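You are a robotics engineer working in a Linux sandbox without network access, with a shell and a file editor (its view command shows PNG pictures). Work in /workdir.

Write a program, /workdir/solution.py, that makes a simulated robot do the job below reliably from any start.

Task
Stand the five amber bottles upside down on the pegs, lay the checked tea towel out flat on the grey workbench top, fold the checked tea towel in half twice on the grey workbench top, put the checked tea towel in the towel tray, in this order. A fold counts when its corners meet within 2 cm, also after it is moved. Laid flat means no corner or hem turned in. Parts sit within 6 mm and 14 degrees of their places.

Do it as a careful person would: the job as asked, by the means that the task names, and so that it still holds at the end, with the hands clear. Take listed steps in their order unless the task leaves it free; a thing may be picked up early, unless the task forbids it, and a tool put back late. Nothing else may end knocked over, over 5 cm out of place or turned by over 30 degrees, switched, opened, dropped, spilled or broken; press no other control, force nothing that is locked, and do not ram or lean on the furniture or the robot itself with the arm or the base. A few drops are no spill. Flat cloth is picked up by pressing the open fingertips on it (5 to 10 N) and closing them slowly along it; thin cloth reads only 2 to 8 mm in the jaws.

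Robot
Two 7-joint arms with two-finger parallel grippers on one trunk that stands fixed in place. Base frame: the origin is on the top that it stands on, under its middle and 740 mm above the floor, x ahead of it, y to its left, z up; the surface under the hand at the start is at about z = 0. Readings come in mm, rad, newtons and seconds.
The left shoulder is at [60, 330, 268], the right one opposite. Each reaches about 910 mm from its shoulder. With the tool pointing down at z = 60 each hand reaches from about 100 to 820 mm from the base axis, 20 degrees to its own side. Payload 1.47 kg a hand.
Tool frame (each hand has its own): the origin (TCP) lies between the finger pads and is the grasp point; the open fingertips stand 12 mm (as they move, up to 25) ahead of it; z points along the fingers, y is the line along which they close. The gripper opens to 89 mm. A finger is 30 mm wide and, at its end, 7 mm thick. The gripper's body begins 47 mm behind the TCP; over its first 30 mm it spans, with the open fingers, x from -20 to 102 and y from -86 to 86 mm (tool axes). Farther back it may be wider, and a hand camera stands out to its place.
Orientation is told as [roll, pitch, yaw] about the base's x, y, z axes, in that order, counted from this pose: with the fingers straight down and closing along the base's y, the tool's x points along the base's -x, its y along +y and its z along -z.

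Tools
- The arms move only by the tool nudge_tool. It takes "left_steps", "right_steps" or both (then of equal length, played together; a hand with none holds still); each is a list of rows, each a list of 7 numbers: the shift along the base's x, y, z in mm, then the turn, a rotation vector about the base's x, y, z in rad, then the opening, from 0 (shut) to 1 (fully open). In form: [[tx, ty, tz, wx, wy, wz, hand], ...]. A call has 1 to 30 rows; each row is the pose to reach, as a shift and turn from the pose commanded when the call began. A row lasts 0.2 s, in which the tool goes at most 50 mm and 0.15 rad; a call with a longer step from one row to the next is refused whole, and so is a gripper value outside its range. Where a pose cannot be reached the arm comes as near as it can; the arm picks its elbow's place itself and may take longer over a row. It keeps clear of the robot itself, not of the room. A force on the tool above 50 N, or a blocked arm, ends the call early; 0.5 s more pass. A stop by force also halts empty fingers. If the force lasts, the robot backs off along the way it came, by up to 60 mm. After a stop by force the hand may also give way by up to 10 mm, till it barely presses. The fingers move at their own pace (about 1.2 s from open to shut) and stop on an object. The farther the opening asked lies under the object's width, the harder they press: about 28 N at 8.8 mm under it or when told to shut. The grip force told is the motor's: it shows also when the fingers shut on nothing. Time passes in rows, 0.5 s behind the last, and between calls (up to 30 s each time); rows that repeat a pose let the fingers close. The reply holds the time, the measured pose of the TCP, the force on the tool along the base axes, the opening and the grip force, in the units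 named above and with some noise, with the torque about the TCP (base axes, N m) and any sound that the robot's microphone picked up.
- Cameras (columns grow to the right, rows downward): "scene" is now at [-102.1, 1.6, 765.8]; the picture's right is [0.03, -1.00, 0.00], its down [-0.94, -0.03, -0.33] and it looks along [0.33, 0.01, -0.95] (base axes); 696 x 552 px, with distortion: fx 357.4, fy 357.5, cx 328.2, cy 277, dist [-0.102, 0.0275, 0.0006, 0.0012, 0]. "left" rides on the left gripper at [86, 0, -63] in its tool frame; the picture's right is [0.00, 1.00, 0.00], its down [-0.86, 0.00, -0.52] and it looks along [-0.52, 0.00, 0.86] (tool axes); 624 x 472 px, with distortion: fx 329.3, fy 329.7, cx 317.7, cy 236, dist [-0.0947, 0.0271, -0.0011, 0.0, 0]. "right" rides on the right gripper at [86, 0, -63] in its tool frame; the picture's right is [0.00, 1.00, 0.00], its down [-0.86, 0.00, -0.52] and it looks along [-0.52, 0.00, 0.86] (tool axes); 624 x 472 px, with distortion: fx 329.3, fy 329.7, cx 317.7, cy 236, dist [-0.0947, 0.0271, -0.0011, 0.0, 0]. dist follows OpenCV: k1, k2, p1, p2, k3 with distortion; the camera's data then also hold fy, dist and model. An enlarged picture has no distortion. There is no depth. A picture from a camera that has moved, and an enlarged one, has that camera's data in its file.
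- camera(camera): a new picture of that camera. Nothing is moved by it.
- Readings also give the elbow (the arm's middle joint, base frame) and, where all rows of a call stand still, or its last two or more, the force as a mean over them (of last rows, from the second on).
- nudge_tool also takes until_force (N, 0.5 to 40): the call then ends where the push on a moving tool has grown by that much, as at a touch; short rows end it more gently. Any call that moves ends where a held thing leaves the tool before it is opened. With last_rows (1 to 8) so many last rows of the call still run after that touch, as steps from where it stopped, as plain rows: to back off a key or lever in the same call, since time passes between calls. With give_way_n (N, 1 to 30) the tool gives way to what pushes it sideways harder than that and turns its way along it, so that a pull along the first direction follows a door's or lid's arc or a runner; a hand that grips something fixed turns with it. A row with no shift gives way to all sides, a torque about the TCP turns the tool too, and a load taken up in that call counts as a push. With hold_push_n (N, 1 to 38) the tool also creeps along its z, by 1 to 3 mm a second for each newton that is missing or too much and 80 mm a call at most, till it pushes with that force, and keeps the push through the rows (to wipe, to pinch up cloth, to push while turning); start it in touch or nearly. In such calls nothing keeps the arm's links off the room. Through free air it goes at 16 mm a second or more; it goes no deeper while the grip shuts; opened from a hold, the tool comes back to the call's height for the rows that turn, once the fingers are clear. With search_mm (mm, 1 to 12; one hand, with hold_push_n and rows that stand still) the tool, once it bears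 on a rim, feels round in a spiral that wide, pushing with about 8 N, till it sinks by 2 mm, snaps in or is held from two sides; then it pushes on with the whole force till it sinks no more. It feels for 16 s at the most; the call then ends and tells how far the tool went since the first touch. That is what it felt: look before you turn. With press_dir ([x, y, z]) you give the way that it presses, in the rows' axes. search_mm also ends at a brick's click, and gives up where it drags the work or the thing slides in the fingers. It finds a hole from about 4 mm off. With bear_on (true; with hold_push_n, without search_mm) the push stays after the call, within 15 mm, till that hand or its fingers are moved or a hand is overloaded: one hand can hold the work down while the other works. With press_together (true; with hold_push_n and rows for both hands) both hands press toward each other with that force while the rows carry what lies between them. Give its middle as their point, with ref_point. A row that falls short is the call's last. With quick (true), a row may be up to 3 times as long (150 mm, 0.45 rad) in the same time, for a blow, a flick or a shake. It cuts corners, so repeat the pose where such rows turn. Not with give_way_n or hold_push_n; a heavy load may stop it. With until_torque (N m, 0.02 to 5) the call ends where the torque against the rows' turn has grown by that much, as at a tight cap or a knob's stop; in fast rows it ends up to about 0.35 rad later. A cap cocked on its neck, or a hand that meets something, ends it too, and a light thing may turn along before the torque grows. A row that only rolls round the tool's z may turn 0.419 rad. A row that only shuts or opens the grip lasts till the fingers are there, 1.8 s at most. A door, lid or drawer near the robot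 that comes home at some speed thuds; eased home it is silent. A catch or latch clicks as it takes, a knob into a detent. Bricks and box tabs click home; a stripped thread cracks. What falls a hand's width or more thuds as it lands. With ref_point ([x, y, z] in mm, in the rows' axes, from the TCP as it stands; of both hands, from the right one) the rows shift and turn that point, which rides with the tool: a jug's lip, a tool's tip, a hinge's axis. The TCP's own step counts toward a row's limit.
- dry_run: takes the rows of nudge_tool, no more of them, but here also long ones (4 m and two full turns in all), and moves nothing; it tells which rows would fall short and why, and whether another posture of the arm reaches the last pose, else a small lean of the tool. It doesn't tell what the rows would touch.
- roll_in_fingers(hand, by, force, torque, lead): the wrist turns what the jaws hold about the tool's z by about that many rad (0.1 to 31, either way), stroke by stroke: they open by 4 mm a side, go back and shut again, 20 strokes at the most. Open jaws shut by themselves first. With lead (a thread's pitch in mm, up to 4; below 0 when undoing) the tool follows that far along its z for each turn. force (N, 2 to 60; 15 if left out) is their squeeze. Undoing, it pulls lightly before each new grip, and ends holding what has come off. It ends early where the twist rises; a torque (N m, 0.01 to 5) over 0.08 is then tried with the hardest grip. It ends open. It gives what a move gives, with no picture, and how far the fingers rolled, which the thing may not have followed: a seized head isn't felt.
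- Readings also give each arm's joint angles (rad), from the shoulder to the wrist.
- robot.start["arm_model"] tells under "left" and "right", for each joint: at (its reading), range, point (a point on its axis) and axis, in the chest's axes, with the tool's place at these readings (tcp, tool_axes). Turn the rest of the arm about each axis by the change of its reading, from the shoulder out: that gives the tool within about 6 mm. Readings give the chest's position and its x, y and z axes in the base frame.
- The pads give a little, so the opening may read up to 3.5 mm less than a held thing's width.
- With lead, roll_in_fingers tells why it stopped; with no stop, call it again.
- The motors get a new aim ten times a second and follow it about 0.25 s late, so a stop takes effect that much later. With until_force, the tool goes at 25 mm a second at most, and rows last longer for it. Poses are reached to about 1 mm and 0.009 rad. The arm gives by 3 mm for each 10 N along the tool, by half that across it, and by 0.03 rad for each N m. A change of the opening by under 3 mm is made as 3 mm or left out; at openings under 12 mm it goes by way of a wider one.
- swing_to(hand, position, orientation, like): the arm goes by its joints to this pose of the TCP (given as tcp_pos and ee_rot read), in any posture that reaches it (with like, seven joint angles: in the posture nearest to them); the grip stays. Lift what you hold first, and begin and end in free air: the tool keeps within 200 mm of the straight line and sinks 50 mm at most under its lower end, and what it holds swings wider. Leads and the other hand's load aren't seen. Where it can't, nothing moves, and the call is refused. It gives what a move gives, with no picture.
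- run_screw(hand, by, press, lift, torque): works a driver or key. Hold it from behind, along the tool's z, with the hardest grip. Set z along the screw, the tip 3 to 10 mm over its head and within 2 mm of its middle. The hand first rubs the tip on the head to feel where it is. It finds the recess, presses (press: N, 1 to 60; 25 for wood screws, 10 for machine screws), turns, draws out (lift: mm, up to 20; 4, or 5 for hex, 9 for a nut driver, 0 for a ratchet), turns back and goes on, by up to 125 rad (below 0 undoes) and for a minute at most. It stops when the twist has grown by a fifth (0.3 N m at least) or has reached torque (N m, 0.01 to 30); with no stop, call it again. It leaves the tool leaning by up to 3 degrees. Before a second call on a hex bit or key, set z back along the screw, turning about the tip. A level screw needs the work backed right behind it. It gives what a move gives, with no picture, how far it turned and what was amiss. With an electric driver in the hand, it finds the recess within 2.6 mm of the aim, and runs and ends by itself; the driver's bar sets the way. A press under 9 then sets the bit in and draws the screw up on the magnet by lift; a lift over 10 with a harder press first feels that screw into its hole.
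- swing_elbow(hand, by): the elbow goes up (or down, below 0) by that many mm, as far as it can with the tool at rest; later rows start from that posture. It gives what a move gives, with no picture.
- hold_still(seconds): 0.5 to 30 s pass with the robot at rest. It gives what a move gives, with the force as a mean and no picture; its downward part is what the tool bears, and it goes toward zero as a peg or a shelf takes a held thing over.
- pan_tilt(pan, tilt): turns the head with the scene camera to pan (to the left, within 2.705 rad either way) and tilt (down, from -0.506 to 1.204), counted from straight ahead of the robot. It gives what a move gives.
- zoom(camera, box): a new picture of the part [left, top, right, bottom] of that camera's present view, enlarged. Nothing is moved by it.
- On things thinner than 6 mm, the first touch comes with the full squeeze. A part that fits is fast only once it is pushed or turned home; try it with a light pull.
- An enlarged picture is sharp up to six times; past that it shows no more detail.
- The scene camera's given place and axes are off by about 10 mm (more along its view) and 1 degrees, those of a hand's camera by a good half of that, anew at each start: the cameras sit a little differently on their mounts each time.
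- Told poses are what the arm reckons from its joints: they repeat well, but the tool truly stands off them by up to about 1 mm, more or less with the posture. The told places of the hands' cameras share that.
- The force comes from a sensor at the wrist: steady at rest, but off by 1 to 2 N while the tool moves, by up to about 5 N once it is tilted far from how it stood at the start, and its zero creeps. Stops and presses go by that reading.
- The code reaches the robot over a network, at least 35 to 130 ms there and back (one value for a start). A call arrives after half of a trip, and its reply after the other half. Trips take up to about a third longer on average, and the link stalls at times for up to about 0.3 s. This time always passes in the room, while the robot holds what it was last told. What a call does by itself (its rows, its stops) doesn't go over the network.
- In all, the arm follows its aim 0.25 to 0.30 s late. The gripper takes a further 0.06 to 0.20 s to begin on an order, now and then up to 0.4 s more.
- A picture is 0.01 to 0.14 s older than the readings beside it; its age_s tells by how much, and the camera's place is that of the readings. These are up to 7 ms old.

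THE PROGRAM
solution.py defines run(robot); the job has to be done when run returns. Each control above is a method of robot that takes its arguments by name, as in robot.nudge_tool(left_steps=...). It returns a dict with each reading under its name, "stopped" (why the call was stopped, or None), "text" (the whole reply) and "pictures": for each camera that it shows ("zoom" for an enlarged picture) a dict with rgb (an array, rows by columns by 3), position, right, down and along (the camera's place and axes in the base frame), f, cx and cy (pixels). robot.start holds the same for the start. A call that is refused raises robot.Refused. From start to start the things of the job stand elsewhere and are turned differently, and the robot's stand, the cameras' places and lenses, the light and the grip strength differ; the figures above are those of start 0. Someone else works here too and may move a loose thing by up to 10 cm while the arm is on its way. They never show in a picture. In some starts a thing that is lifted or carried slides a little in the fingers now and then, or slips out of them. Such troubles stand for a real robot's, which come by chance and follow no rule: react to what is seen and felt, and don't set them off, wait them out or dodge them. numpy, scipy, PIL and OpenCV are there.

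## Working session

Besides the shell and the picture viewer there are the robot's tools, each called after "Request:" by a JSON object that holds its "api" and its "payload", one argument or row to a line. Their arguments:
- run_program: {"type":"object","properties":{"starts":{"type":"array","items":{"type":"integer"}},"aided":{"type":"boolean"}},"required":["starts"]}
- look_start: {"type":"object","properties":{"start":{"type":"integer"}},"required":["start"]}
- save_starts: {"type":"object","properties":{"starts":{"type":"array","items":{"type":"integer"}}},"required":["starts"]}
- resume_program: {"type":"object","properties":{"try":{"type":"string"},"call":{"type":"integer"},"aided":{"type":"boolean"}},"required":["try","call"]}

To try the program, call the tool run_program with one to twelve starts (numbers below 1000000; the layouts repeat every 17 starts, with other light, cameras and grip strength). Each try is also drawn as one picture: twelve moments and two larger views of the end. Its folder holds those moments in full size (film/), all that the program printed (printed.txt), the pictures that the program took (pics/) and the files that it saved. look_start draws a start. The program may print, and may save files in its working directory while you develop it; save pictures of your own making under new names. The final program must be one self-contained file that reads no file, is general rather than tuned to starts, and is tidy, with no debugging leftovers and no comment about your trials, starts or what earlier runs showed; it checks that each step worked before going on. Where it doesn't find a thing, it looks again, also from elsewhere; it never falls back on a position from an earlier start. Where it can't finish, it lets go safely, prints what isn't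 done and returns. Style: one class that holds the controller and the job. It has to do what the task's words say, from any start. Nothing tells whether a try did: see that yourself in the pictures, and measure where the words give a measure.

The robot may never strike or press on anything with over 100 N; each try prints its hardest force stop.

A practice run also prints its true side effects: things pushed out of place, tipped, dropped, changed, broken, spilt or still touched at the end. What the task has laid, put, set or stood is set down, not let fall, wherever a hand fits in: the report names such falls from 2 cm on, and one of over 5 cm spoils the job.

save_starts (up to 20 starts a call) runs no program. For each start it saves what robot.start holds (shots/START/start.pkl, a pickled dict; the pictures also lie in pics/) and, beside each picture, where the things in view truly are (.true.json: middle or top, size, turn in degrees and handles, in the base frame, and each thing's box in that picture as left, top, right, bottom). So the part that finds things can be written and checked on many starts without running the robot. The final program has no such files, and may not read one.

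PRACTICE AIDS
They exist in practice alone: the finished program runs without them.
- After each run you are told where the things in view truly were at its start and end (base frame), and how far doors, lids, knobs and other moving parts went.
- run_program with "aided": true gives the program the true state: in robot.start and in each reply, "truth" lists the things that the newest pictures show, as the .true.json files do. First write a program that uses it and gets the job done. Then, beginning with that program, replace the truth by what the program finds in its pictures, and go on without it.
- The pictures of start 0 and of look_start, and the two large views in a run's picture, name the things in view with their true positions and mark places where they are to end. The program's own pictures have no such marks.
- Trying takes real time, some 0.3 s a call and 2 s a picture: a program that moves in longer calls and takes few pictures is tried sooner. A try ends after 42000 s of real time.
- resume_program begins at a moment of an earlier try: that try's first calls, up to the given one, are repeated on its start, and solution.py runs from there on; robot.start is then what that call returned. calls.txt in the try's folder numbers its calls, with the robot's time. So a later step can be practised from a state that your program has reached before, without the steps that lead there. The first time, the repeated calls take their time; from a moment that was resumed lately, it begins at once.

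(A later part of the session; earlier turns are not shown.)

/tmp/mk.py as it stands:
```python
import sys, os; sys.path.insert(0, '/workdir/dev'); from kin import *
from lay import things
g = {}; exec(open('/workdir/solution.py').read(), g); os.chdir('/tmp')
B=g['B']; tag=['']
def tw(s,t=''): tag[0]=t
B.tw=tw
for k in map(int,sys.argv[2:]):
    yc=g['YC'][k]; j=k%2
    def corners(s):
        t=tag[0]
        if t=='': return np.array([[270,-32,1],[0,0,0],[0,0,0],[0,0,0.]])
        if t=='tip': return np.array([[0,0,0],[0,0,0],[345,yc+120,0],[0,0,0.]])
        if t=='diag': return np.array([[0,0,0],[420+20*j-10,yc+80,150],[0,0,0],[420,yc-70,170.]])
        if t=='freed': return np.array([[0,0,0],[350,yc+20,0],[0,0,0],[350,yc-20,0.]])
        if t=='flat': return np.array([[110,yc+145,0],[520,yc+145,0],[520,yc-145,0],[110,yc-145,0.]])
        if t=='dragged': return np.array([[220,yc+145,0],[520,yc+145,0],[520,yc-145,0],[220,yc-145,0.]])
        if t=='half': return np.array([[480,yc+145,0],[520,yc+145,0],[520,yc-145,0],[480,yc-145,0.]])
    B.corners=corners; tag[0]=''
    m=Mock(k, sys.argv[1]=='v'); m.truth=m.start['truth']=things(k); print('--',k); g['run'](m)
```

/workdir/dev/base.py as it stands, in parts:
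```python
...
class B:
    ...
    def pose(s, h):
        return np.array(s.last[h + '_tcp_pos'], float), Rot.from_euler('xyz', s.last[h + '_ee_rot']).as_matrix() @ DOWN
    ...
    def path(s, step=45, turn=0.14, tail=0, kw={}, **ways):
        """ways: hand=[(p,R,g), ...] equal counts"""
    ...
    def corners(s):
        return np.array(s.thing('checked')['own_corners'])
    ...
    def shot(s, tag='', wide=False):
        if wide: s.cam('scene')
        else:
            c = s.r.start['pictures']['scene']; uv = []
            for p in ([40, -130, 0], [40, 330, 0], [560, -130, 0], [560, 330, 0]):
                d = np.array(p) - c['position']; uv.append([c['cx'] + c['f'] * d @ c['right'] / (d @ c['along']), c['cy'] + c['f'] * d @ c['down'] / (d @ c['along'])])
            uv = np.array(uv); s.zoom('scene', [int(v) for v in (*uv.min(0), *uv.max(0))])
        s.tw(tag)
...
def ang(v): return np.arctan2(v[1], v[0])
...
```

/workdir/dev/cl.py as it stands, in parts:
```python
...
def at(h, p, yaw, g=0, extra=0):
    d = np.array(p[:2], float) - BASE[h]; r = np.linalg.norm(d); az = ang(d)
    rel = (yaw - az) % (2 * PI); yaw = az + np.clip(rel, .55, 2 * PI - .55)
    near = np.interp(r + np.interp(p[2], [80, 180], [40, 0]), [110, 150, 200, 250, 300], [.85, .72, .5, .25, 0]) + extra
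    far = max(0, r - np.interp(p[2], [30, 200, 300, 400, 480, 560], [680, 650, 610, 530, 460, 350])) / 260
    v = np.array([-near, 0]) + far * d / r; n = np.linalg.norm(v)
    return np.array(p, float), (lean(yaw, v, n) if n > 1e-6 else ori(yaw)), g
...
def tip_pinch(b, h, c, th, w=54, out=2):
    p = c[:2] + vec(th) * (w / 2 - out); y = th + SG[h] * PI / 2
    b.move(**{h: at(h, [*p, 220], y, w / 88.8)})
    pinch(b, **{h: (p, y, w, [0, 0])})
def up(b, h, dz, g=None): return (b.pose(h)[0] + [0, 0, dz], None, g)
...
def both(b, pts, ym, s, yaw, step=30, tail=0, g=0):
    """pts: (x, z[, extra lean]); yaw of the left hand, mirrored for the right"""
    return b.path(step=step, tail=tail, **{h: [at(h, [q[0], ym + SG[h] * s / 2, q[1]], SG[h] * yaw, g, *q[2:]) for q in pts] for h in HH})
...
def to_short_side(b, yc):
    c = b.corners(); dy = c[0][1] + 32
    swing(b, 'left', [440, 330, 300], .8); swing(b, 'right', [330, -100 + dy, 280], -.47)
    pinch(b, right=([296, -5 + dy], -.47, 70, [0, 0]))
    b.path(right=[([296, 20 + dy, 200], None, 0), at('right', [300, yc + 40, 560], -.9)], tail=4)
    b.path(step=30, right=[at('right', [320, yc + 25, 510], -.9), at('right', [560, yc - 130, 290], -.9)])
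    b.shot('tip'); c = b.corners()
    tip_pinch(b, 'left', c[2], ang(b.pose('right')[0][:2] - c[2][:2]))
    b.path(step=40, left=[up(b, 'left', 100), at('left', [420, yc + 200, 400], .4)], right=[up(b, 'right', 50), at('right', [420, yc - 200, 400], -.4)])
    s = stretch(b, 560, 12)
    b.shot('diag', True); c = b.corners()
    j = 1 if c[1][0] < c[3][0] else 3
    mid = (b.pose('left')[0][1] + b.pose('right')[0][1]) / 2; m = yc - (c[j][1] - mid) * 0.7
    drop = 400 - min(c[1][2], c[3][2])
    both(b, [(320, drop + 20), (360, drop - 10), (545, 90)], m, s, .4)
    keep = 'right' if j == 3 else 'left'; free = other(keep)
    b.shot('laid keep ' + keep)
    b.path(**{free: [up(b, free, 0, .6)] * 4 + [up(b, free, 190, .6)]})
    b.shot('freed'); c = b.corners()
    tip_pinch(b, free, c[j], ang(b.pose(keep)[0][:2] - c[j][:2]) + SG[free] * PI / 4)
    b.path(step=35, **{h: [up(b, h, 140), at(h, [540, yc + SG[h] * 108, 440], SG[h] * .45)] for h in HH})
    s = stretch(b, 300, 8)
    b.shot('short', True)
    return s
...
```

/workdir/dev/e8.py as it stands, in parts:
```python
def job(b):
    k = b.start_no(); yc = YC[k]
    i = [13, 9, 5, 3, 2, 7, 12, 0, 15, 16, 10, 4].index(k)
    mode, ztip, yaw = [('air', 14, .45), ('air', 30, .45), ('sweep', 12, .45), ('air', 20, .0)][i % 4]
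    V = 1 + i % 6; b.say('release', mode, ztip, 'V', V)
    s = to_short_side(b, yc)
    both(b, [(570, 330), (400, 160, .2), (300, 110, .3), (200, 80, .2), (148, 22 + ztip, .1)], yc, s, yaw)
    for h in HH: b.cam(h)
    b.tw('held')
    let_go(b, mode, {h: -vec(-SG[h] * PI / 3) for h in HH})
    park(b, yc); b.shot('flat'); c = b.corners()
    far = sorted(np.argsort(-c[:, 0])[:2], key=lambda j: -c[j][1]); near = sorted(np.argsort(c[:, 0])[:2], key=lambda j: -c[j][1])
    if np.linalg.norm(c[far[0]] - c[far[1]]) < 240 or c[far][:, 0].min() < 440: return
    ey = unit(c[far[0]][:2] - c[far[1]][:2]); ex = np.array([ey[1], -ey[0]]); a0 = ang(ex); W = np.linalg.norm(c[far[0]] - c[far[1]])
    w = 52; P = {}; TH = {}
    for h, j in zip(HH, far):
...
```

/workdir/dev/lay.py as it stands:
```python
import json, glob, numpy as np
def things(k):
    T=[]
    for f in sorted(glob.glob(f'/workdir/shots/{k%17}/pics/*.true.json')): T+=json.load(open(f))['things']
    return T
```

View /tmp/m.png

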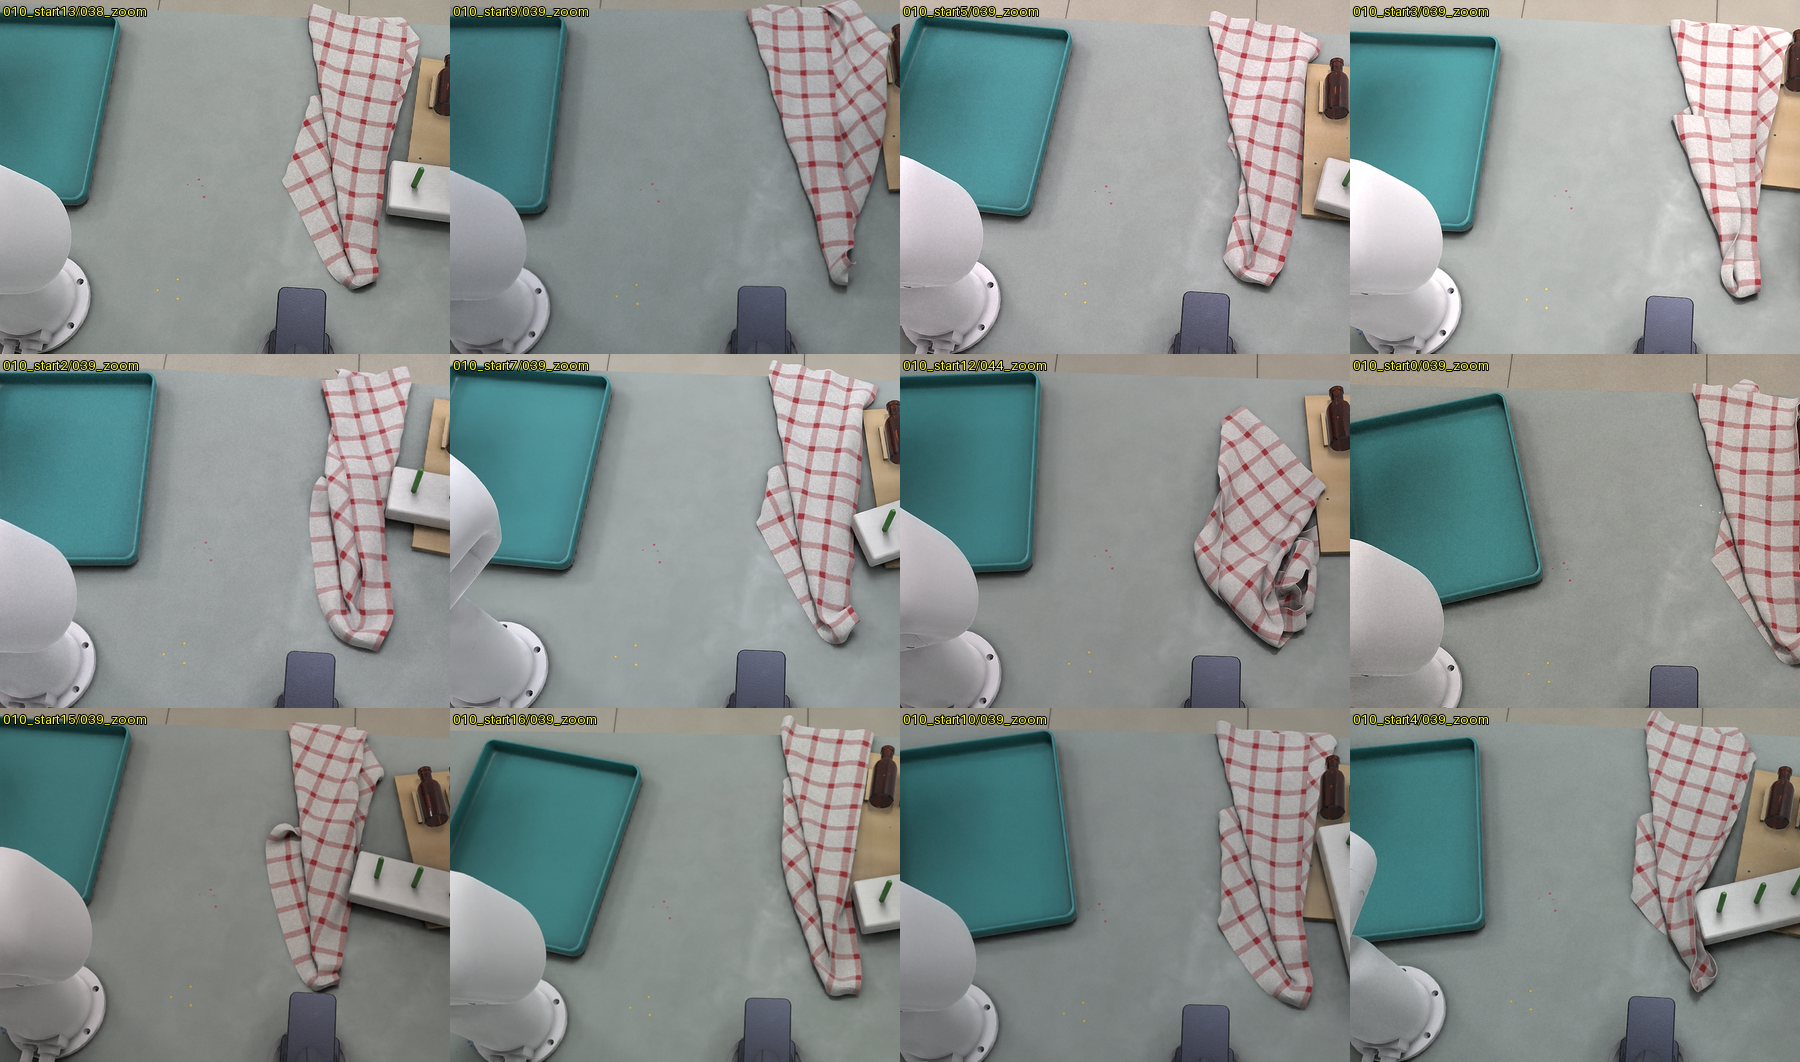

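View /tmp/m2.png

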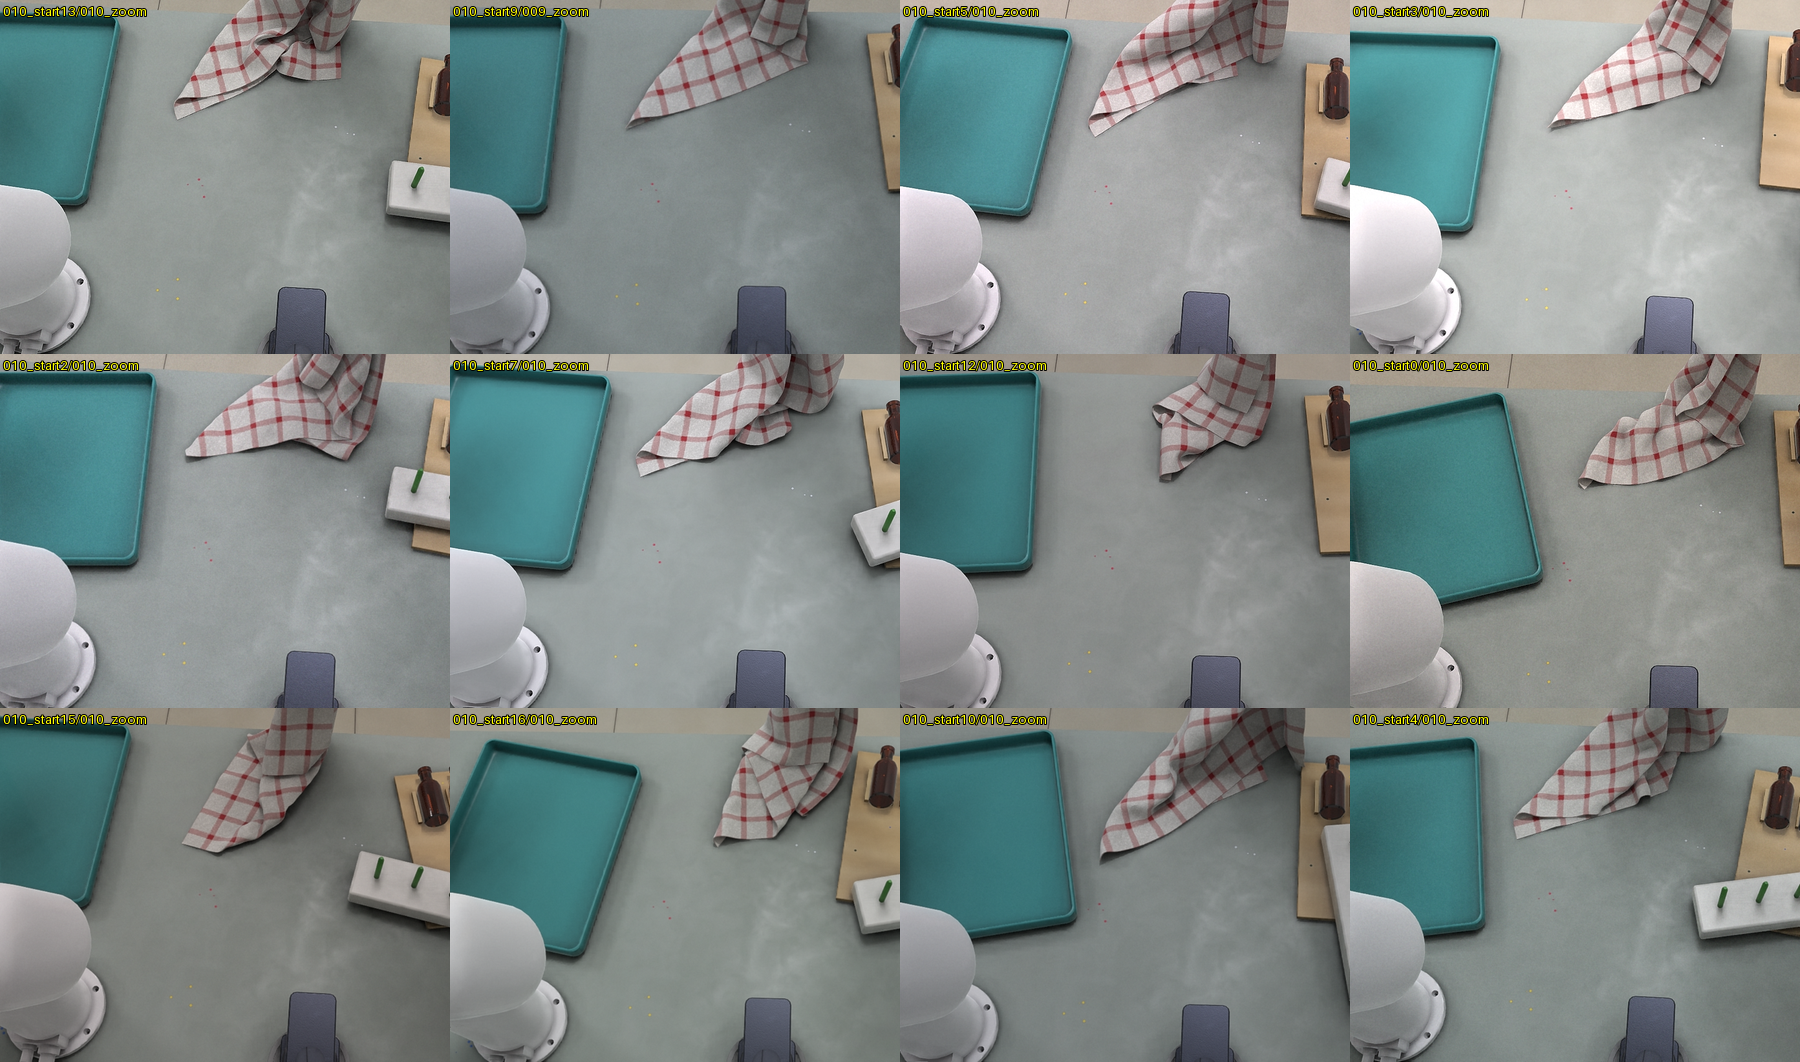

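```bash
cd /workdir; python3 - <<'E'
s=open('dev/cl.py').read()
a=s.index("    b.path(right=[([296, 20 + dy"); e=s.index("    b.path(step=40, left=[up")
s=s[:a]+"""    b.path(right=[([296, 20 + dy, 200], None, 0)])
    for k in range(3):
        b.path(right=[at('right', [270, yc + 70, 560], -.9)], tail=5)
        b.path(step=35, right=[at('right', [320, yc + 30, 505], -.9), at('right', [560, yc - 130, 290], -.9)])
        b.shot('tip'); c = b.corners()
        if np.linalg.norm(b.pose('right')[0][:2] - c[2][:2]) < 290 and k < 2: continue
        tip_pinch(b, 'left', c[2], ang(b.pose('right')[0][:2] - c[2][:2]))
        if b.last['left_gripper_width'] > 1: break
        b.path(left=[up(b, 'left', 150, 1), at('left', [440, 400, 300], .8, 1)])
"""+s[e:]
s=s.replace("m = yc - (c[j][1] - mid) * 0.7","m = yc + 10 - (c[j][1] - mid)")
s=s.replace("both(b, [(320, drop + 20), (360, drop - 10), (545, 90)], m, s, .4)","both(b, [(235, drop + 25), (285, drop - 5), (480, 75)], m, s, .4, 35)")
open('dev/cl.py','w').write(s)
s=open('dev/e8.py').read()
s=s.replace("    s = to_short_side(b, yc)\n","    s = to_short_side(b, yc)\n    if s > 285: return\n")
open('dev/e8.py','w').write(s)
E
cat dev/base.py dev/cl.py dev/e8.py > solution.py
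sed -i "s/\[345,yc+120,0\]/[325,yc+130,0]/; s/\[350,yc+20,0\],\[0,0,0\],\[350,yc-20,0.\]/[290,yc+10,0],[0,0,0],[290,yc+10,0.]/; s/^B.tw=tw/B.tw=tw; g['stretch']=lambda b,m,r: 480 if m>400 else 230/" /tmp/mk.py
python3 /tmp/mk.py q 13 9 5 3 2 7 12 0 15 16 10 4 2>&1 | cut -c1-150 | grep -v '^span\|^release' | head -40
```

```text
-- 13
-- 9
-- 5
-- 3
39 {'ELBOW': -119} l[230, 195, 91] r[230, -75, 91]
40 {'ELBOW': -109} l[470, 330, 300] r[470, -210, 300]
-- 2
-- 7
-- 12
-- 0
-- 15
20 {'ELBOW': -104} l[315, 136, 220]
21 {'ELBOW': -101} l[315, 136, 27]
-- 16
39 {'ELBOW': -102} l[230, 187, 91] r[230, -83, 91]
-- 10
26 {'ELBOW': -103} l[128, 178, 94] r[128, -122, 94]
-- 4
```

Request:
{"api": "run_program", "payload": {
  "starts": [13,9,5,3,2,7,12,0,15,16,10,4],
  "aided": true
}}

```text
start 13: the program ran to its end; ended at 100 s after 45 calls; force stops 0; side effects: none; picture: runs/011_start13/film.png
truly, at the start (base frame, mm): draining rack middle [227.0, -244.0, 52.0], turned -95.0 degrees; amber bottle middle [378.0, -404.0, 27.0], turned 82.0 degrees; amber bottle middle [386.0, -350.0, 27.0], turned 82.0 degrees; amber bottle middle [393.0, -298.0, 27.0], turned 82.0 degrees; amber bottle middle [401.0, -247.0, 27.0], turned 82.0 degrees; amber bottle middle [407.0, -198.0, 27.0], turned 82.0 degrees; checked tea towel middle [261.0, 110.0, 19.0], its own corners [[270.0, -32.0, 1.0], [325.0, 89.0, 2.0], [210.0, 199.0, 1.0], [190.0, 66.0, 1.0]], 27% lying open; grey workbench top top [123.0, 28.0, 0.0], turned 90.0 degrees; towel tray top [345.0, 426.0, 4.0], turned 91.0 degrees; rinsing board middle [320.0, -289.0, 8.0], turned 82.0 degrees; towel tray middle [345.0, 426.0, 13.0], turned 91.0 degrees
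truly, at the end (base frame, mm): draining rack middle [227.0, -244.0, 52.0], turned -95.0 degrees; amber bottle middle [378.0, -404.0, 27.0], turned 82.0 degrees; amber bottle middle [386.0, -350.0, 27.0], turned 82.0 degrees; amber bottle middle [393.0, -298.0, 27.0], turned 82.0 degrees; amber bottle middle [401.0, -247.0, 27.0], turned 82.0 degrees; amber bottle middle [407.0, -198.0, 27.0], turned 82.0 degrees; checked tea towel middle [254.0, 19.0, 5.0], its own corners [[87.0, -97.0, 1.0], [176.0, -98.0, 11.0], [426.0, 1.0, 1.0], [138.0, 201.0, 1.0]], 59% lying open; grey workbench top top [123.0, 28.0, 0.0], turned 90.0 degrees; towel tray top [345.0, 426.0, 4.0], turned 91.0 degrees; towel tray middle [345.0, 426.0, 13.0], turned 91.0 degrees; rinsing board middle [320.0, -289.0, 8.0], turned 82.0 degrees

start 9: the program ran to its end; ended at 100 s after 43 calls; force stops 0; side effects: none; picture: runs/011_start9/film.png
truly, at the start (base frame, mm): draining rack middle [281.0, -339.0, 52.0], turned 104.0 degrees; amber bottle middle [456.0, -404.0, 27.0], turned 94.0 degrees; amber bottle middle [452.0, -349.0, 27.0], turned 94.0 degrees; amber bottle middle [448.0, -297.0, 27.0], turned 94.0 degrees; amber bottle middle [444.0, -245.0, 27.0], turned 94.0 degrees; amber bottle middle [441.0, -196.0, 27.0], turned 94.0 degrees; checked tea towel middle [261.0, 110.0, 19.0], its own corners [[270.0, -32.0, 1.0], [325.0, 89.0, 2.0], [210.0, 199.0, 1.0], [190.0, 66.0, 1.0]], 27% lying open; grey workbench top top [123.0, 28.0, 0.0], turned 90.0 degrees; towel tray top [347.0, 418.0, 4.0], turned 92.0 degrees; rinsing board middle [374.0, -304.0, 8.0], turned 94.0 degrees
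truly, at the end (base frame, mm): draining rack middle [281.0, -339.0, 52.0], turned 104.0 degrees; amber bottle middle [456.0, -404.0, 27.0], turned 94.0 degrees; amber bottle middle [452.0, -349.0, 27.0], turned 94.0 degrees; amber bottle middle [448.0, -297.0, 27.0], turned 94.0 degrees; amber bottle middle [444.0, -245.0, 27.0], turned 94.0 degrees; amber bottle middle [441.0, -196.0, 27.0], turned 94.0 degrees; checked tea towel middle [300.0, 43.0, 6.0], its own corners [[198.0, -107.0, 1.0], [238.0, -89.0, 13.0], [220.0, 176.0, 16.0], [204.0, 197.0, 1.0]], 47% lying open; grey workbench top top [123.0, 28.0, 0.0], turned 90.0 degrees; towel tray top [347.0, 418.0, 4.0], turned 92.0 degrees; rinsing board middle [374.0, -304.0, 8.0], turned 94.0 degrees; towel tray middle [347.0, 418.0, 13.0], turned 92.0 degrees

start 5: the program ran to its end; ended at 96 s after 43 calls; force stops 0; side effects: none; picture: runs/011_start5/film.png
truly, at the start (base frame, mm): draining rack middle [228.0, -278.0, 52.0], turned 76.0 degrees; amber bottle middle [409.0, -381.0, 27.0], turned 88.0 degrees; amber bottle middle [411.0, -326.0, 27.0], turned 88.0 degrees; amber bottle middle [413.0, -274.0, 27.0], turned 88.0 degrees; amber bottle middle [414.0, -222.0, 27.0], turned 88.0 degrees; amber bottle middle [416.0, -173.0, 27.0], turned 88.0 degrees; checked tea towel middle [261.0, 110.0, 19.0], its own corners [[270.0, -32.0, 1.0], [325.0, 89.0, 2.0], [210.0, 199.0, 1.0], [190.0, 66.0, 1.0]], 27% lying open; grey workbench top top [123.0, 28.0, 0.0], turned 90.0 degrees; towel tray top [348.0, 367.0, 4.0], turned 87.0 degrees; rinsing board middle [339.0, -273.0, 8.0], turned 88.0 degrees; towel tray middle [348.0, 367.0, 13.0], turned 87.0 degrees
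truly, at the end (base frame, mm): draining rack middle [228.0, -278.0, 52.0], turned 76.0 degrees; amber bottle middle [409.0, -381.0, 27.0], turned 88.0 degrees; amber bottle middle [411.0, -326.0, 27.0], turned 88.0 degrees; amber bottle middle [413.0, -274.0, 27.0], turned 88.0 degrees; amber bottle middle [414.0, -222.0, 27.0], turned 88.0 degrees; amber bottle middle [416.0, -173.0, 27.0], turned 88.0 degrees; checked tea towel middle [262.0, 47.0, 6.0], its own corners [[179.0, -102.0, 1.0], [225.0, -92.0, 4.0], [215.0, 164.0, 7.0], [203.0, 185.0, 1.0]], 43% lying open; grey workbench top top [123.0, 28.0, 0.0], turned 90.0 degrees; towel tray top [348.0, 367.0, 4.0], turned 87.0 degrees; towel tray middle [348.0, 367.0, 13.0], turned 87.0 degrees; rinsing board middle [339.0, -273.0, 8.0], turned 88.0 degrees

start 3: the program ran to its end; ended at 99 s after 43 calls; force stops 0; side effects: none; picture: runs/011_start3/film.png
truly, at the start (base frame, mm): draining rack middle [264.0, -240.0, 52.0], turned 164.0 degrees; amber bottle middle [453.0, -377.0, 27.0], turned 87.0 degrees; amber bottle middle [456.0, -322.0, 27.0], turned 87.0 degrees; amber bottle middle [459.0, -270.0, 27.0], turned 87.0 degrees; amber bottle middle [462.0, -218.0, 27.0], turned 87.0 degrees; amber bottle middle [465.0, -169.0, 27.0], turned 87.0 degrees; checked tea towel middle [261.0, 110.0, 19.0], its own corners [[270.0, -32.0, 1.0], [325.0, 89.0, 2.0], [210.0, 199.0, 1.0], [190.0, 66.0, 1.0]], 27% lying open; grey workbench top top [123.0, 28.0, 0.0], turned 90.0 degrees; towel tray top [324.0, 399.0, 4.0], turned 91.0 degrees; rinsing board middle [385.0, -267.0, 8.0], turned 87.0 degrees; towel tray middle [324.0, 399.0, 13.0], turned 91.0 degrees
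truly, at the end (base frame, mm): draining rack middle [264.0, -240.0, 52.0], turned 164.0 degrees; amber bottle middle [453.0, -377.0, 27.0], turned 87.0 degrees; amber bottle middle [456.0, -322.0, 27.0], turned 87.0 degrees; amber bottle middle [459.0, -270.0, 27.0], turned 87.0 degrees; amber bottle middle [462.0, -218.0, 27.0], turned 87.0 degrees; amber bottle middle [465.0, -169.0, 27.0], turned 87.0 degrees; checked tea towel middle [300.0, 58.0, 2.0], its own corners [[195.0, -100.0, 1.0], [276.0, -103.0, 18.0], [229.0, 205.0, 9.0], [198.0, 189.0, 1.0]], 51% lying open; grey workbench top top [123.0, 28.0, 0.0], turned 90.0 degrees; towel tray top [324.0, 399.0, 4.0], turned 91.0 degrees; rinsing board middle [385.0, -267.0, 8.0], turned 87.0 degrees; towel tray middle [324.0, 399.0, 13.0], turned 91.0 degrees

start 2: the program ran to its end; ended at 71 s after 26 calls; force stops 0; side effects: tea towel is still touched; picture: runs/011_start2/film.png
truly, at the start (base frame, mm): draining rack middle [308.0, -229.0, 52.0], turned -98.0 degrees; amber bottle middle [415.0, -406.0, 27.0], turned 82.0 degrees; amber bottle middle [423.0, -351.0, 27.0], turned 82.0 degrees; amber bottle middle [431.0, -300.0, 27.0], turned 82.0 degrees; amber bottle middle [438.0, -248.0, 27.0], turned 82.0 degrees; amber bottle middle [445.0, -200.0, 27.0], turned 82.0 degrees; checked tea towel middle [261.0, 110.0, 19.0], its own corners [[270.0, -32.0, 1.0], [325.0, 89.0, 2.0], [211.0, 198.0, 1.0], [190.0, 63.0, 1.0]], 27% lying open; grey workbench top top [123.0, 28.0, 0.0], turned 90.0 degrees; towel tray top [348.0, 373.0, 4.0], turned 94.0 degrees; rinsing board middle [357.0, -290.0, 8.0], turned 82.0 degrees; towel tray middle [348.0, 373.0, 13.0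], turned 94.0 degrees
truly, at the end (base frame, mm): draining rack middle [308.0, -229.0, 52.0], turned -98.0 degrees; amber bottle middle [415.0, -406.0, 27.0], turned 82.0 degrees; amber bottle middle [423.0, -351.0, 27.0], turned 82.0 degrees; amber bottle middle [431.0, -300.0, 27.0], turned 82.0 degrees; amber bottle middle [438.0, -248.0, 27.0], turned 82.0 degrees; amber bottle middle [445.0, -200.0, 27.0], turned 82.0 degrees; checked tea towel middle [521.0, 225.0, 288.0], its own corners [[500.0, 187.0, 386.0], [524.0, 222.0, 99.0], [464.0, 249.0, 74.0], [519.0, 163.0, 281.0]], 8% lying open; grey workbench top top [123.0, 28.0, 0.0], turned 90.0 degrees; towel tray top [348.0, 373.0, 4.0], turned 94.0 degrees

start 7: the program ran to its end; ended at 87 s after 44 calls; force stops 0; side effects: none; picture: runs/011_start7/film.png
truly, at the start (base frame, mm): draining rack middle [299.0, -253.0, 52.0], turned 112.0 degrees; amber bottle middle [445.0, -392.0, 27.0], turned 96.0 degrees; amber bottle middle [440.0, -337.0, 27.0], turned 96.0 degrees; amber bottle middle [435.0, -285.0, 27.0], turned 96.0 degrees; amber bottle middle [430.0, -233.0, 27.0], turned 96.0 degrees; amber bottle middle [425.0, -185.0, 27.0], turned 96.0 degrees; checked tea towel middle [261.0, 110.0, 19.0], its own corners [[270.0, -32.0, 1.0], [325.0, 89.0, 2.0], [210.0, 199.0, 1.0], [190.0, 66.0, 1.0]], 27% lying open; grey workbench top top [123.0, 28.0, 0.0], turned 90.0 degrees; towel tray top [360.0, 373.0, 4.0], turned 87.0 degrees; rinsing board middle [361.0, -294.0, 8.0], turned 96.0 degrees; towel tray middle [360.0, 373.0, 13.0], turned 87.0 degrees
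truly, at the end (base frame, mm): draining rack middle [299.0, -253.0, 52.0], turned 112.0 degrees; amber bottle middle [445.0, -392.0, 27.0], turned 96.0 degrees; amber bottle middle [440.0, -337.0, 27.0], turned 96.0 degrees; amber bottle middle [435.0, -285.0, 27.0], turned 96.0 degrees; amber bottle middle [430.0, -233.0, 27.0], turned 96.0 degrees; amber bottle middle [425.0, -185.0, 27.0], turned 96.0 degrees; checked tea towel middle [383.0, 57.0, 3.0], its own corners [[439.0, -95.0, 1.0], [419.0, -77.0, 2.0], [431.0, 209.0, 3.0], [455.0, 207.0, 1.0]], 51% lying open; grey workbench top top [123.0, 28.0, 0.0], turned 90.0 degrees; towel tray top [360.0, 373.0, 4.0], turned 87.0 degrees; towel tray middle [360.0, 373.0, 13.0], turned 87.0 degrees; rinsing board middle [361.0, -294.0, 8.0], turned 96.0 degrees

start 12: the program ran to its end; ended at 89 s after 43 calls; force stops 0; side effects: none; picture: runs/011_start12/film.png
truly, at the start (base frame, mm): draining rack middle [369.0, -359.0, 52.0], turned -86.0 degrees; amber bottle middle [464.0, -373.0, 27.0], turned 94.0 degrees; amber bottle middle [460.0, -318.0, 27.0], turned 94.0 degrees; amber bottle middle [457.0, -266.0, 27.0], turned 94.0 degrees; amber bottle middle [453.0, -214.0, 27.0], turned 94.0 degrees; amber bottle middle [450.0, -165.0, 27.0], turned 94.0 degrees; checked tea towel middle [261.0, 110.0, 19.0], its own corners [[270.0, -32.0, 1.0], [325.0, 89.0, 2.0], [210.0, 199.0, 1.0], [190.0, 66.0, 1.0]], 27% lying open; grey workbench top top [123.0, 28.0, 0.0], turned 90.0 degrees; towel tray top [354.0, 383.0, 4.0], turned 95.0 degrees; rinsing board middle [383.0, -272.0, 8.0], turned 94.0 degrees; towel tray middle [354.0, 383.0, 13.0], turned 95.0 degrees
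truly, at the end (base frame, mm): draining rack middle [369.0, -359.0, 52.0], turned -86.0 degrees; amber bottle middle [464.0, -373.0, 27.0], turned 94.0 degrees; amber bottle middle [460.0, -318.0, 27.0], turned 94.0 degrees; amber bottle middle [457.0, -266.0, 27.0], turned 94.0 degrees; amber bottle middle [453.0, -214.0, 27.0], turned 94.0 degrees; amber bottle middle [450.0, -165.0, 27.0], turned 94.0 degrees; checked tea towel middle [293.0, 40.0, 3.0], its own corners [[197.0, -104.0, 1.0], [260.0, -117.0, 4.0], [248.0, 168.0, 36.0], [216.0, 178.0, 1.0]], 47% lying open; grey workbench top top [123.0, 28.0, 0.0], turned 90.0 degrees; towel tray top [354.0, 383.0, 4.0], turned 95.0 degrees; rinsing board middle [383.0, -272.0, 8.0], turned 94.0 degrees; towel tray middle [354.0, 383.0, 13.0], turned 95.0 degrees

start 0: the program ran to its end; ended at 97 s after 43 calls; force stops 0; side effects: none; picture: runs/011_start0/film.png
truly, at the start (base frame, mm): draining rack middle [277.0, -320.0, 52.0], turned -101.0 degrees; amber bottle middle [452.0, -396.0, 27.0], turned 91.0 degrees; amber bottle middle [451.0, -341.0, 27.0], turned 91.0 degrees; amber bottle middle [450.0, -289.0, 27.0], turned 91.0 degrees; amber bottle middle [449.0, -237.0, 27.0], turned 91.0 degrees; amber bottle middle [448.0, -188.0, 27.0], turned 91.0 degrees; checked tea towel middle [263.0, 110.0, 23.0], its own corners [[270.0, -31.0, 1.0], [325.0, 90.0, 2.0], [213.0, 196.0, 16.0], [191.0, 89.0, 1.0]], 26% lying open; grey workbench top top [123.0, 28.0, 0.0], turned 90.0 degrees; towel tray top [328.0, 337.0, 4.0], turned 106.0 degrees; rinsing board middle [376.0, -292.0, 8.0], turned 91.0 degrees; towel tray middle [328.0, 337.0, 13.0], turned 106.0 degrees
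truly, at the end (base frame, mm): draining rack middle [277.0, -320.0, 52.0], turned -101.0 degrees; amber bottle middle [452.0, -396.0, 27.0], turned 91.0 degrees; amber bottle middle [451.0, -341.0, 27.0], turned 91.0 degrees; amber bottle middle [450.0, -289.0, 27.0], turned 91.0 degrees; amber bottle middle [449.0, -237.0, 27.0], turned 91.0 degrees; amber bottle middle [448.0, -188.0, 27.0], turned 91.0 degrees; checked tea towel middle [315.0, 14.0, 7.0], its own corners [[214.0, -139.0, 1.0], [268.0, -101.0, 46.0], [300.0, 148.0, 4.0], [211.0, 165.0, 1.0]], 45% lying open; grey workbench top top [123.0, 28.0, 0.0], turned 90.0 degrees; towel tray top [328.0, 337.0, 4.0], turned 106.0 degrees; rinsing board middle [376.0, -292.0, 8.0], turned 91.0 degrees; towel tray middle [328.0, 337.0, 13.0], turned 106.0 degrees

start 15: the program ran to its end; ended at 107 s after 45 calls; force stops 0; side effects: towel tray was pushed out of place; picture: runs/011_start15/film.png
truly, at the start (base frame, mm): draining rack middle [237.0, -182.0, 52.0], turned 78.0 degrees; amber bottle middle [440.0, -367.0, 27.0], turned 100.0 degrees; amber bottle middle [431.0, -313.0, 27.0], turned 100.0 degrees; amber bottle middle [422.0, -261.0, 27.0], turned 100.0 degrees; amber bottle middle [414.0, -210.0, 27.0], turned 100.0 degrees; amber bottle middle [405.0, -162.0, 27.0], turned 100.0 degrees; checked tea towel middle [261.0, 110.0, 19.0], its own corners [[270.0, -32.0, 1.0], [325.0, 89.0, 2.0], [210.0, 199.0, 1.0], [190.0, 66.0, 1.0]], 27% lying open; grey workbench top top [123.0, 28.0, 0.0], turned 90.0 degrees; towel tray top [361.0, 438.0, 4.0], turned 88.0 degrees; rinsing board middle [350.0, -275.0, 8.0], turned 100.0 degrees; towel tray middle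 [361.0, 438.0, 13.0], turned 88.0 degrees
truly, at the end (base frame, mm): draining rack middle [237.0, -182.0, 52.0], turned 78.0 degrees; amber bottle middle [440.0, -367.0, 27.0], turned 100.0 degrees; amber bottle middle [431.0, -313.0, 27.0], turned 100.0 degrees; amber bottle middle [422.0, -261.0, 27.0], turned 100.0 degrees; amber bottle middle [414.0, -210.0, 27.0], turned 100.0 degrees; amber bottle middle [405.0, -162.0, 27.0], turned 100.0 degrees; checked tea towel middle [272.0, 110.0, 8.0], its own corners [[175.0, -35.0, 1.0], [221.0, -17.0, 17.0], [159.0, 183.0, 24.0], [218.0, 242.0, 2.0]], 43% lying open; grey workbench top top [123.0, 28.0, 0.0], turned 90.0 degrees; towel tray top [383.0, 391.0, 4.0], turned 83.0 degrees; towel tray middle [383.0, 391.0, 13.0], turned 83.0 degrees; rinsing board middle [350.0, -275.0, 8.0], turned 100.0 degrees

start 16: the program ran to its end; ended at 98 s after 43 calls; force stops 0; side effects: none; picture: runs/011_start16/film.png
truly, at the start (base frame, mm): draining rack middle [256.0, -252.0, 52.0], turned 101.0 degrees; amber bottle middle [413.0, -369.0, 27.0], turned 82.0 degrees; amber bottle middle [421.0, -315.0, 27.0], turned 82.0 degrees; amber bottle middle [429.0, -263.0, 27.0], turned 82.0 degrees; amber bottle middle [436.0, -212.0, 27.0], turned 82.0 degrees; amber bottle middle [443.0, -163.0, 27.0], turned 82.0 degrees; checked tea towel middle [261.0, 110.0, 19.0], its own corners [[270.0, -32.0, 1.0], [325.0, 89.0, 2.0], [210.0, 199.0, 1.0], [190.0, 66.0, 1.0]], 27% lying open; grey workbench top top [123.0, 28.0, 0.0], turned 90.0 degrees; towel tray top [328.0, 350.0, 4.0], turned 79.0 degrees; rinsing board middle [355.0, -254.0, 8.0], turned 82.0 degrees; towel tray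 middle [328.0, 350.0, 13.0], turned 79.0 degrees
truly, at the end (base frame, mm): draining rack middle [256.0, -252.0, 52.0], turned 101.0 degrees; amber bottle middle [413.0, -369.0, 27.0], turned 82.0 degrees; amber bottle middle [421.0, -315.0, 27.0], turned 82.0 degrees; amber bottle middle [429.0, -263.0, 27.0], turned 82.0 degrees; amber bottle middle [436.0, -212.0, 27.0], turned 82.0 degrees; amber bottle middle [443.0, -163.0, 27.0], turned 82.0 degrees; checked tea towel middle [328.0, 52.0, 3.0], its own corners [[217.0, -97.0, 1.0], [270.0, -95.0, 26.0], [271.0, 196.0, 25.0], [229.0, 205.0, 1.0]], 49% lying open; grey workbench top top [123.0, 28.0, 0.0], turned 90.0 degrees; towel tray top [328.0, 350.0, 4.0], turned 79.0 degrees; rinsing board middle [355.0, -254.0, 8.0], turned 82.0 degrees; towel tray middle [328.0, 350.0, 13.0], turned 79.0 degrees

start 10: the program ran to its end; ended at 91 s after 43 calls; force stops 0; side effects: none; picture: runs/011_start10/film.png
truly, at the start (base frame, mm): draining rack middle [226.0, -207.0, 52.0], turned -173.0 degrees; amber bottle middle [418.0, -381.0, 27.0], turned 87.0 degrees; amber bottle middle [421.0, -326.0, 27.0], turned 87.0 degrees; amber bottle middle [423.0, -274.0, 27.0], turned 87.0 degrees; amber bottle middle [426.0, -222.0, 27.0], turned 87.0 degrees; amber bottle middle [428.0, -173.0, 27.0], turned 87.0 degrees; checked tea towel middle [263.0, 109.0, 22.0], its own corners [[271.0, -31.0, 1.0], [325.0, 91.0, 2.0], [214.0, 199.0, 14.0], [201.0, 62.0, 1.0]], 26% lying open; grey workbench top top [123.0, 28.0, 0.0], turned 90.0 degrees; towel tray top [340.0, 331.0, 4.0], turned 102.0 degrees; rinsing board middle [349.0, -272.0, 8.0], turned 87.0 degrees; towel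 tray middle [340.0, 331.0, 13.0], turned 102.0 degrees
truly, at the end (base frame, mm): draining rack middle [226.0, -207.0, 52.0], turned -173.0 degrees; amber bottle middle [418.0, -381.0, 27.0], turned 87.0 degrees; amber bottle middle [421.0, -326.0, 27.0], turned 87.0 degrees; amber bottle middle [423.0, -274.0, 27.0], turned 87.0 degrees; amber bottle middle [426.0, -222.0, 27.0], turned 87.0 degrees; amber bottle middle [428.0, -173.0, 27.0], turned 87.0 degrees; checked tea towel middle [389.0, 12.0, 4.0], its own corners [[436.0, -135.0, 12.0], [429.0, -127.0, 11.0], [446.0, 148.0, 3.0], [472.0, 150.0, 1.0]], 49% lying open; grey workbench top top [123.0, 28.0, 0.0], turned 90.0 degrees; towel tray top [340.0, 331.0, 4.0], turned 102.0 degrees; rinsing board middle [349.0, -272.0, 8.0], turned 87.0 degrees; towel tray middle [340.0, 331.0, 13.0], turned 102.0 degrees

start 4: the program ran to its end; ended at 115 s after 46 calls; force stops 0; side effects: none; picture: runs/011_start4/film.png
truly, at the start (base frame, mm): draining rack middle [242.0, -185.0, 52.0], turned -79.0 degrees; amber bottle middle [372.0, -376.0, 27.0], turned 81.0 degrees; amber bottle middle [381.0, -322.0, 27.0], turned 81.0 degrees; amber bottle middle [389.0, -270.0, 27.0], turned 81.0 degrees; amber bottle middle [398.0, -219.0, 27.0], turned 81.0 degrees; amber bottle middle [405.0, -171.0, 27.0], turned 81.0 degrees; checked tea towel middle [261.0, 110.0, 19.0], its own corners [[270.0, -32.0, 1.0], [325.0, 89.0, 2.0], [211.0, 198.0, 1.0], [188.0, 65.0, 2.0]], 27% lying open; grey workbench top top [123.0, 28.0, 0.0], turned 90.0 degrees; towel tray top [313.0, 382.0, 4.0], turned 101.0 degrees; towel tray middle [313.0, 382.0, 13.0], turned 101.0 degrees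; rinsing board middle [316.0, -260.0, 8.0], turned 81.0 degrees
truly, at the end (base frame, mm): draining rack middle [242.0, -185.0, 52.0], turned -79.0 degrees; amber bottle middle [372.0, -376.0, 27.0], turned 81.0 degrees; amber bottle middle [381.0, -322.0, 27.0], turned 81.0 degrees; amber bottle middle [389.0, -270.0, 27.0], turned 81.0 degrees; amber bottle middle [398.0, -219.0, 27.0], turned 81.0 degrees; amber bottle middle [405.0, -171.0, 27.0], turned 81.0 degrees; checked tea towel middle [394.0, 98.0, 4.0], its own corners [[453.0, -62.0, 1.0], [454.0, -38.0, 13.0], [448.0, 171.0, 8.0], [484.0, 214.0, 1.0]], 42% lying open; grey workbench top top [123.0, 28.0, 0.0], turned 90.0 degrees; towel tray top [313.0, 382.0, 4.0], turned 101.0 degrees; towel tray middle [313.0, 382.0, 13.0], turned 101.0 degrees; rinsing board middle [316.0, -260.0, 8.0], turned 81.0 degrees
```

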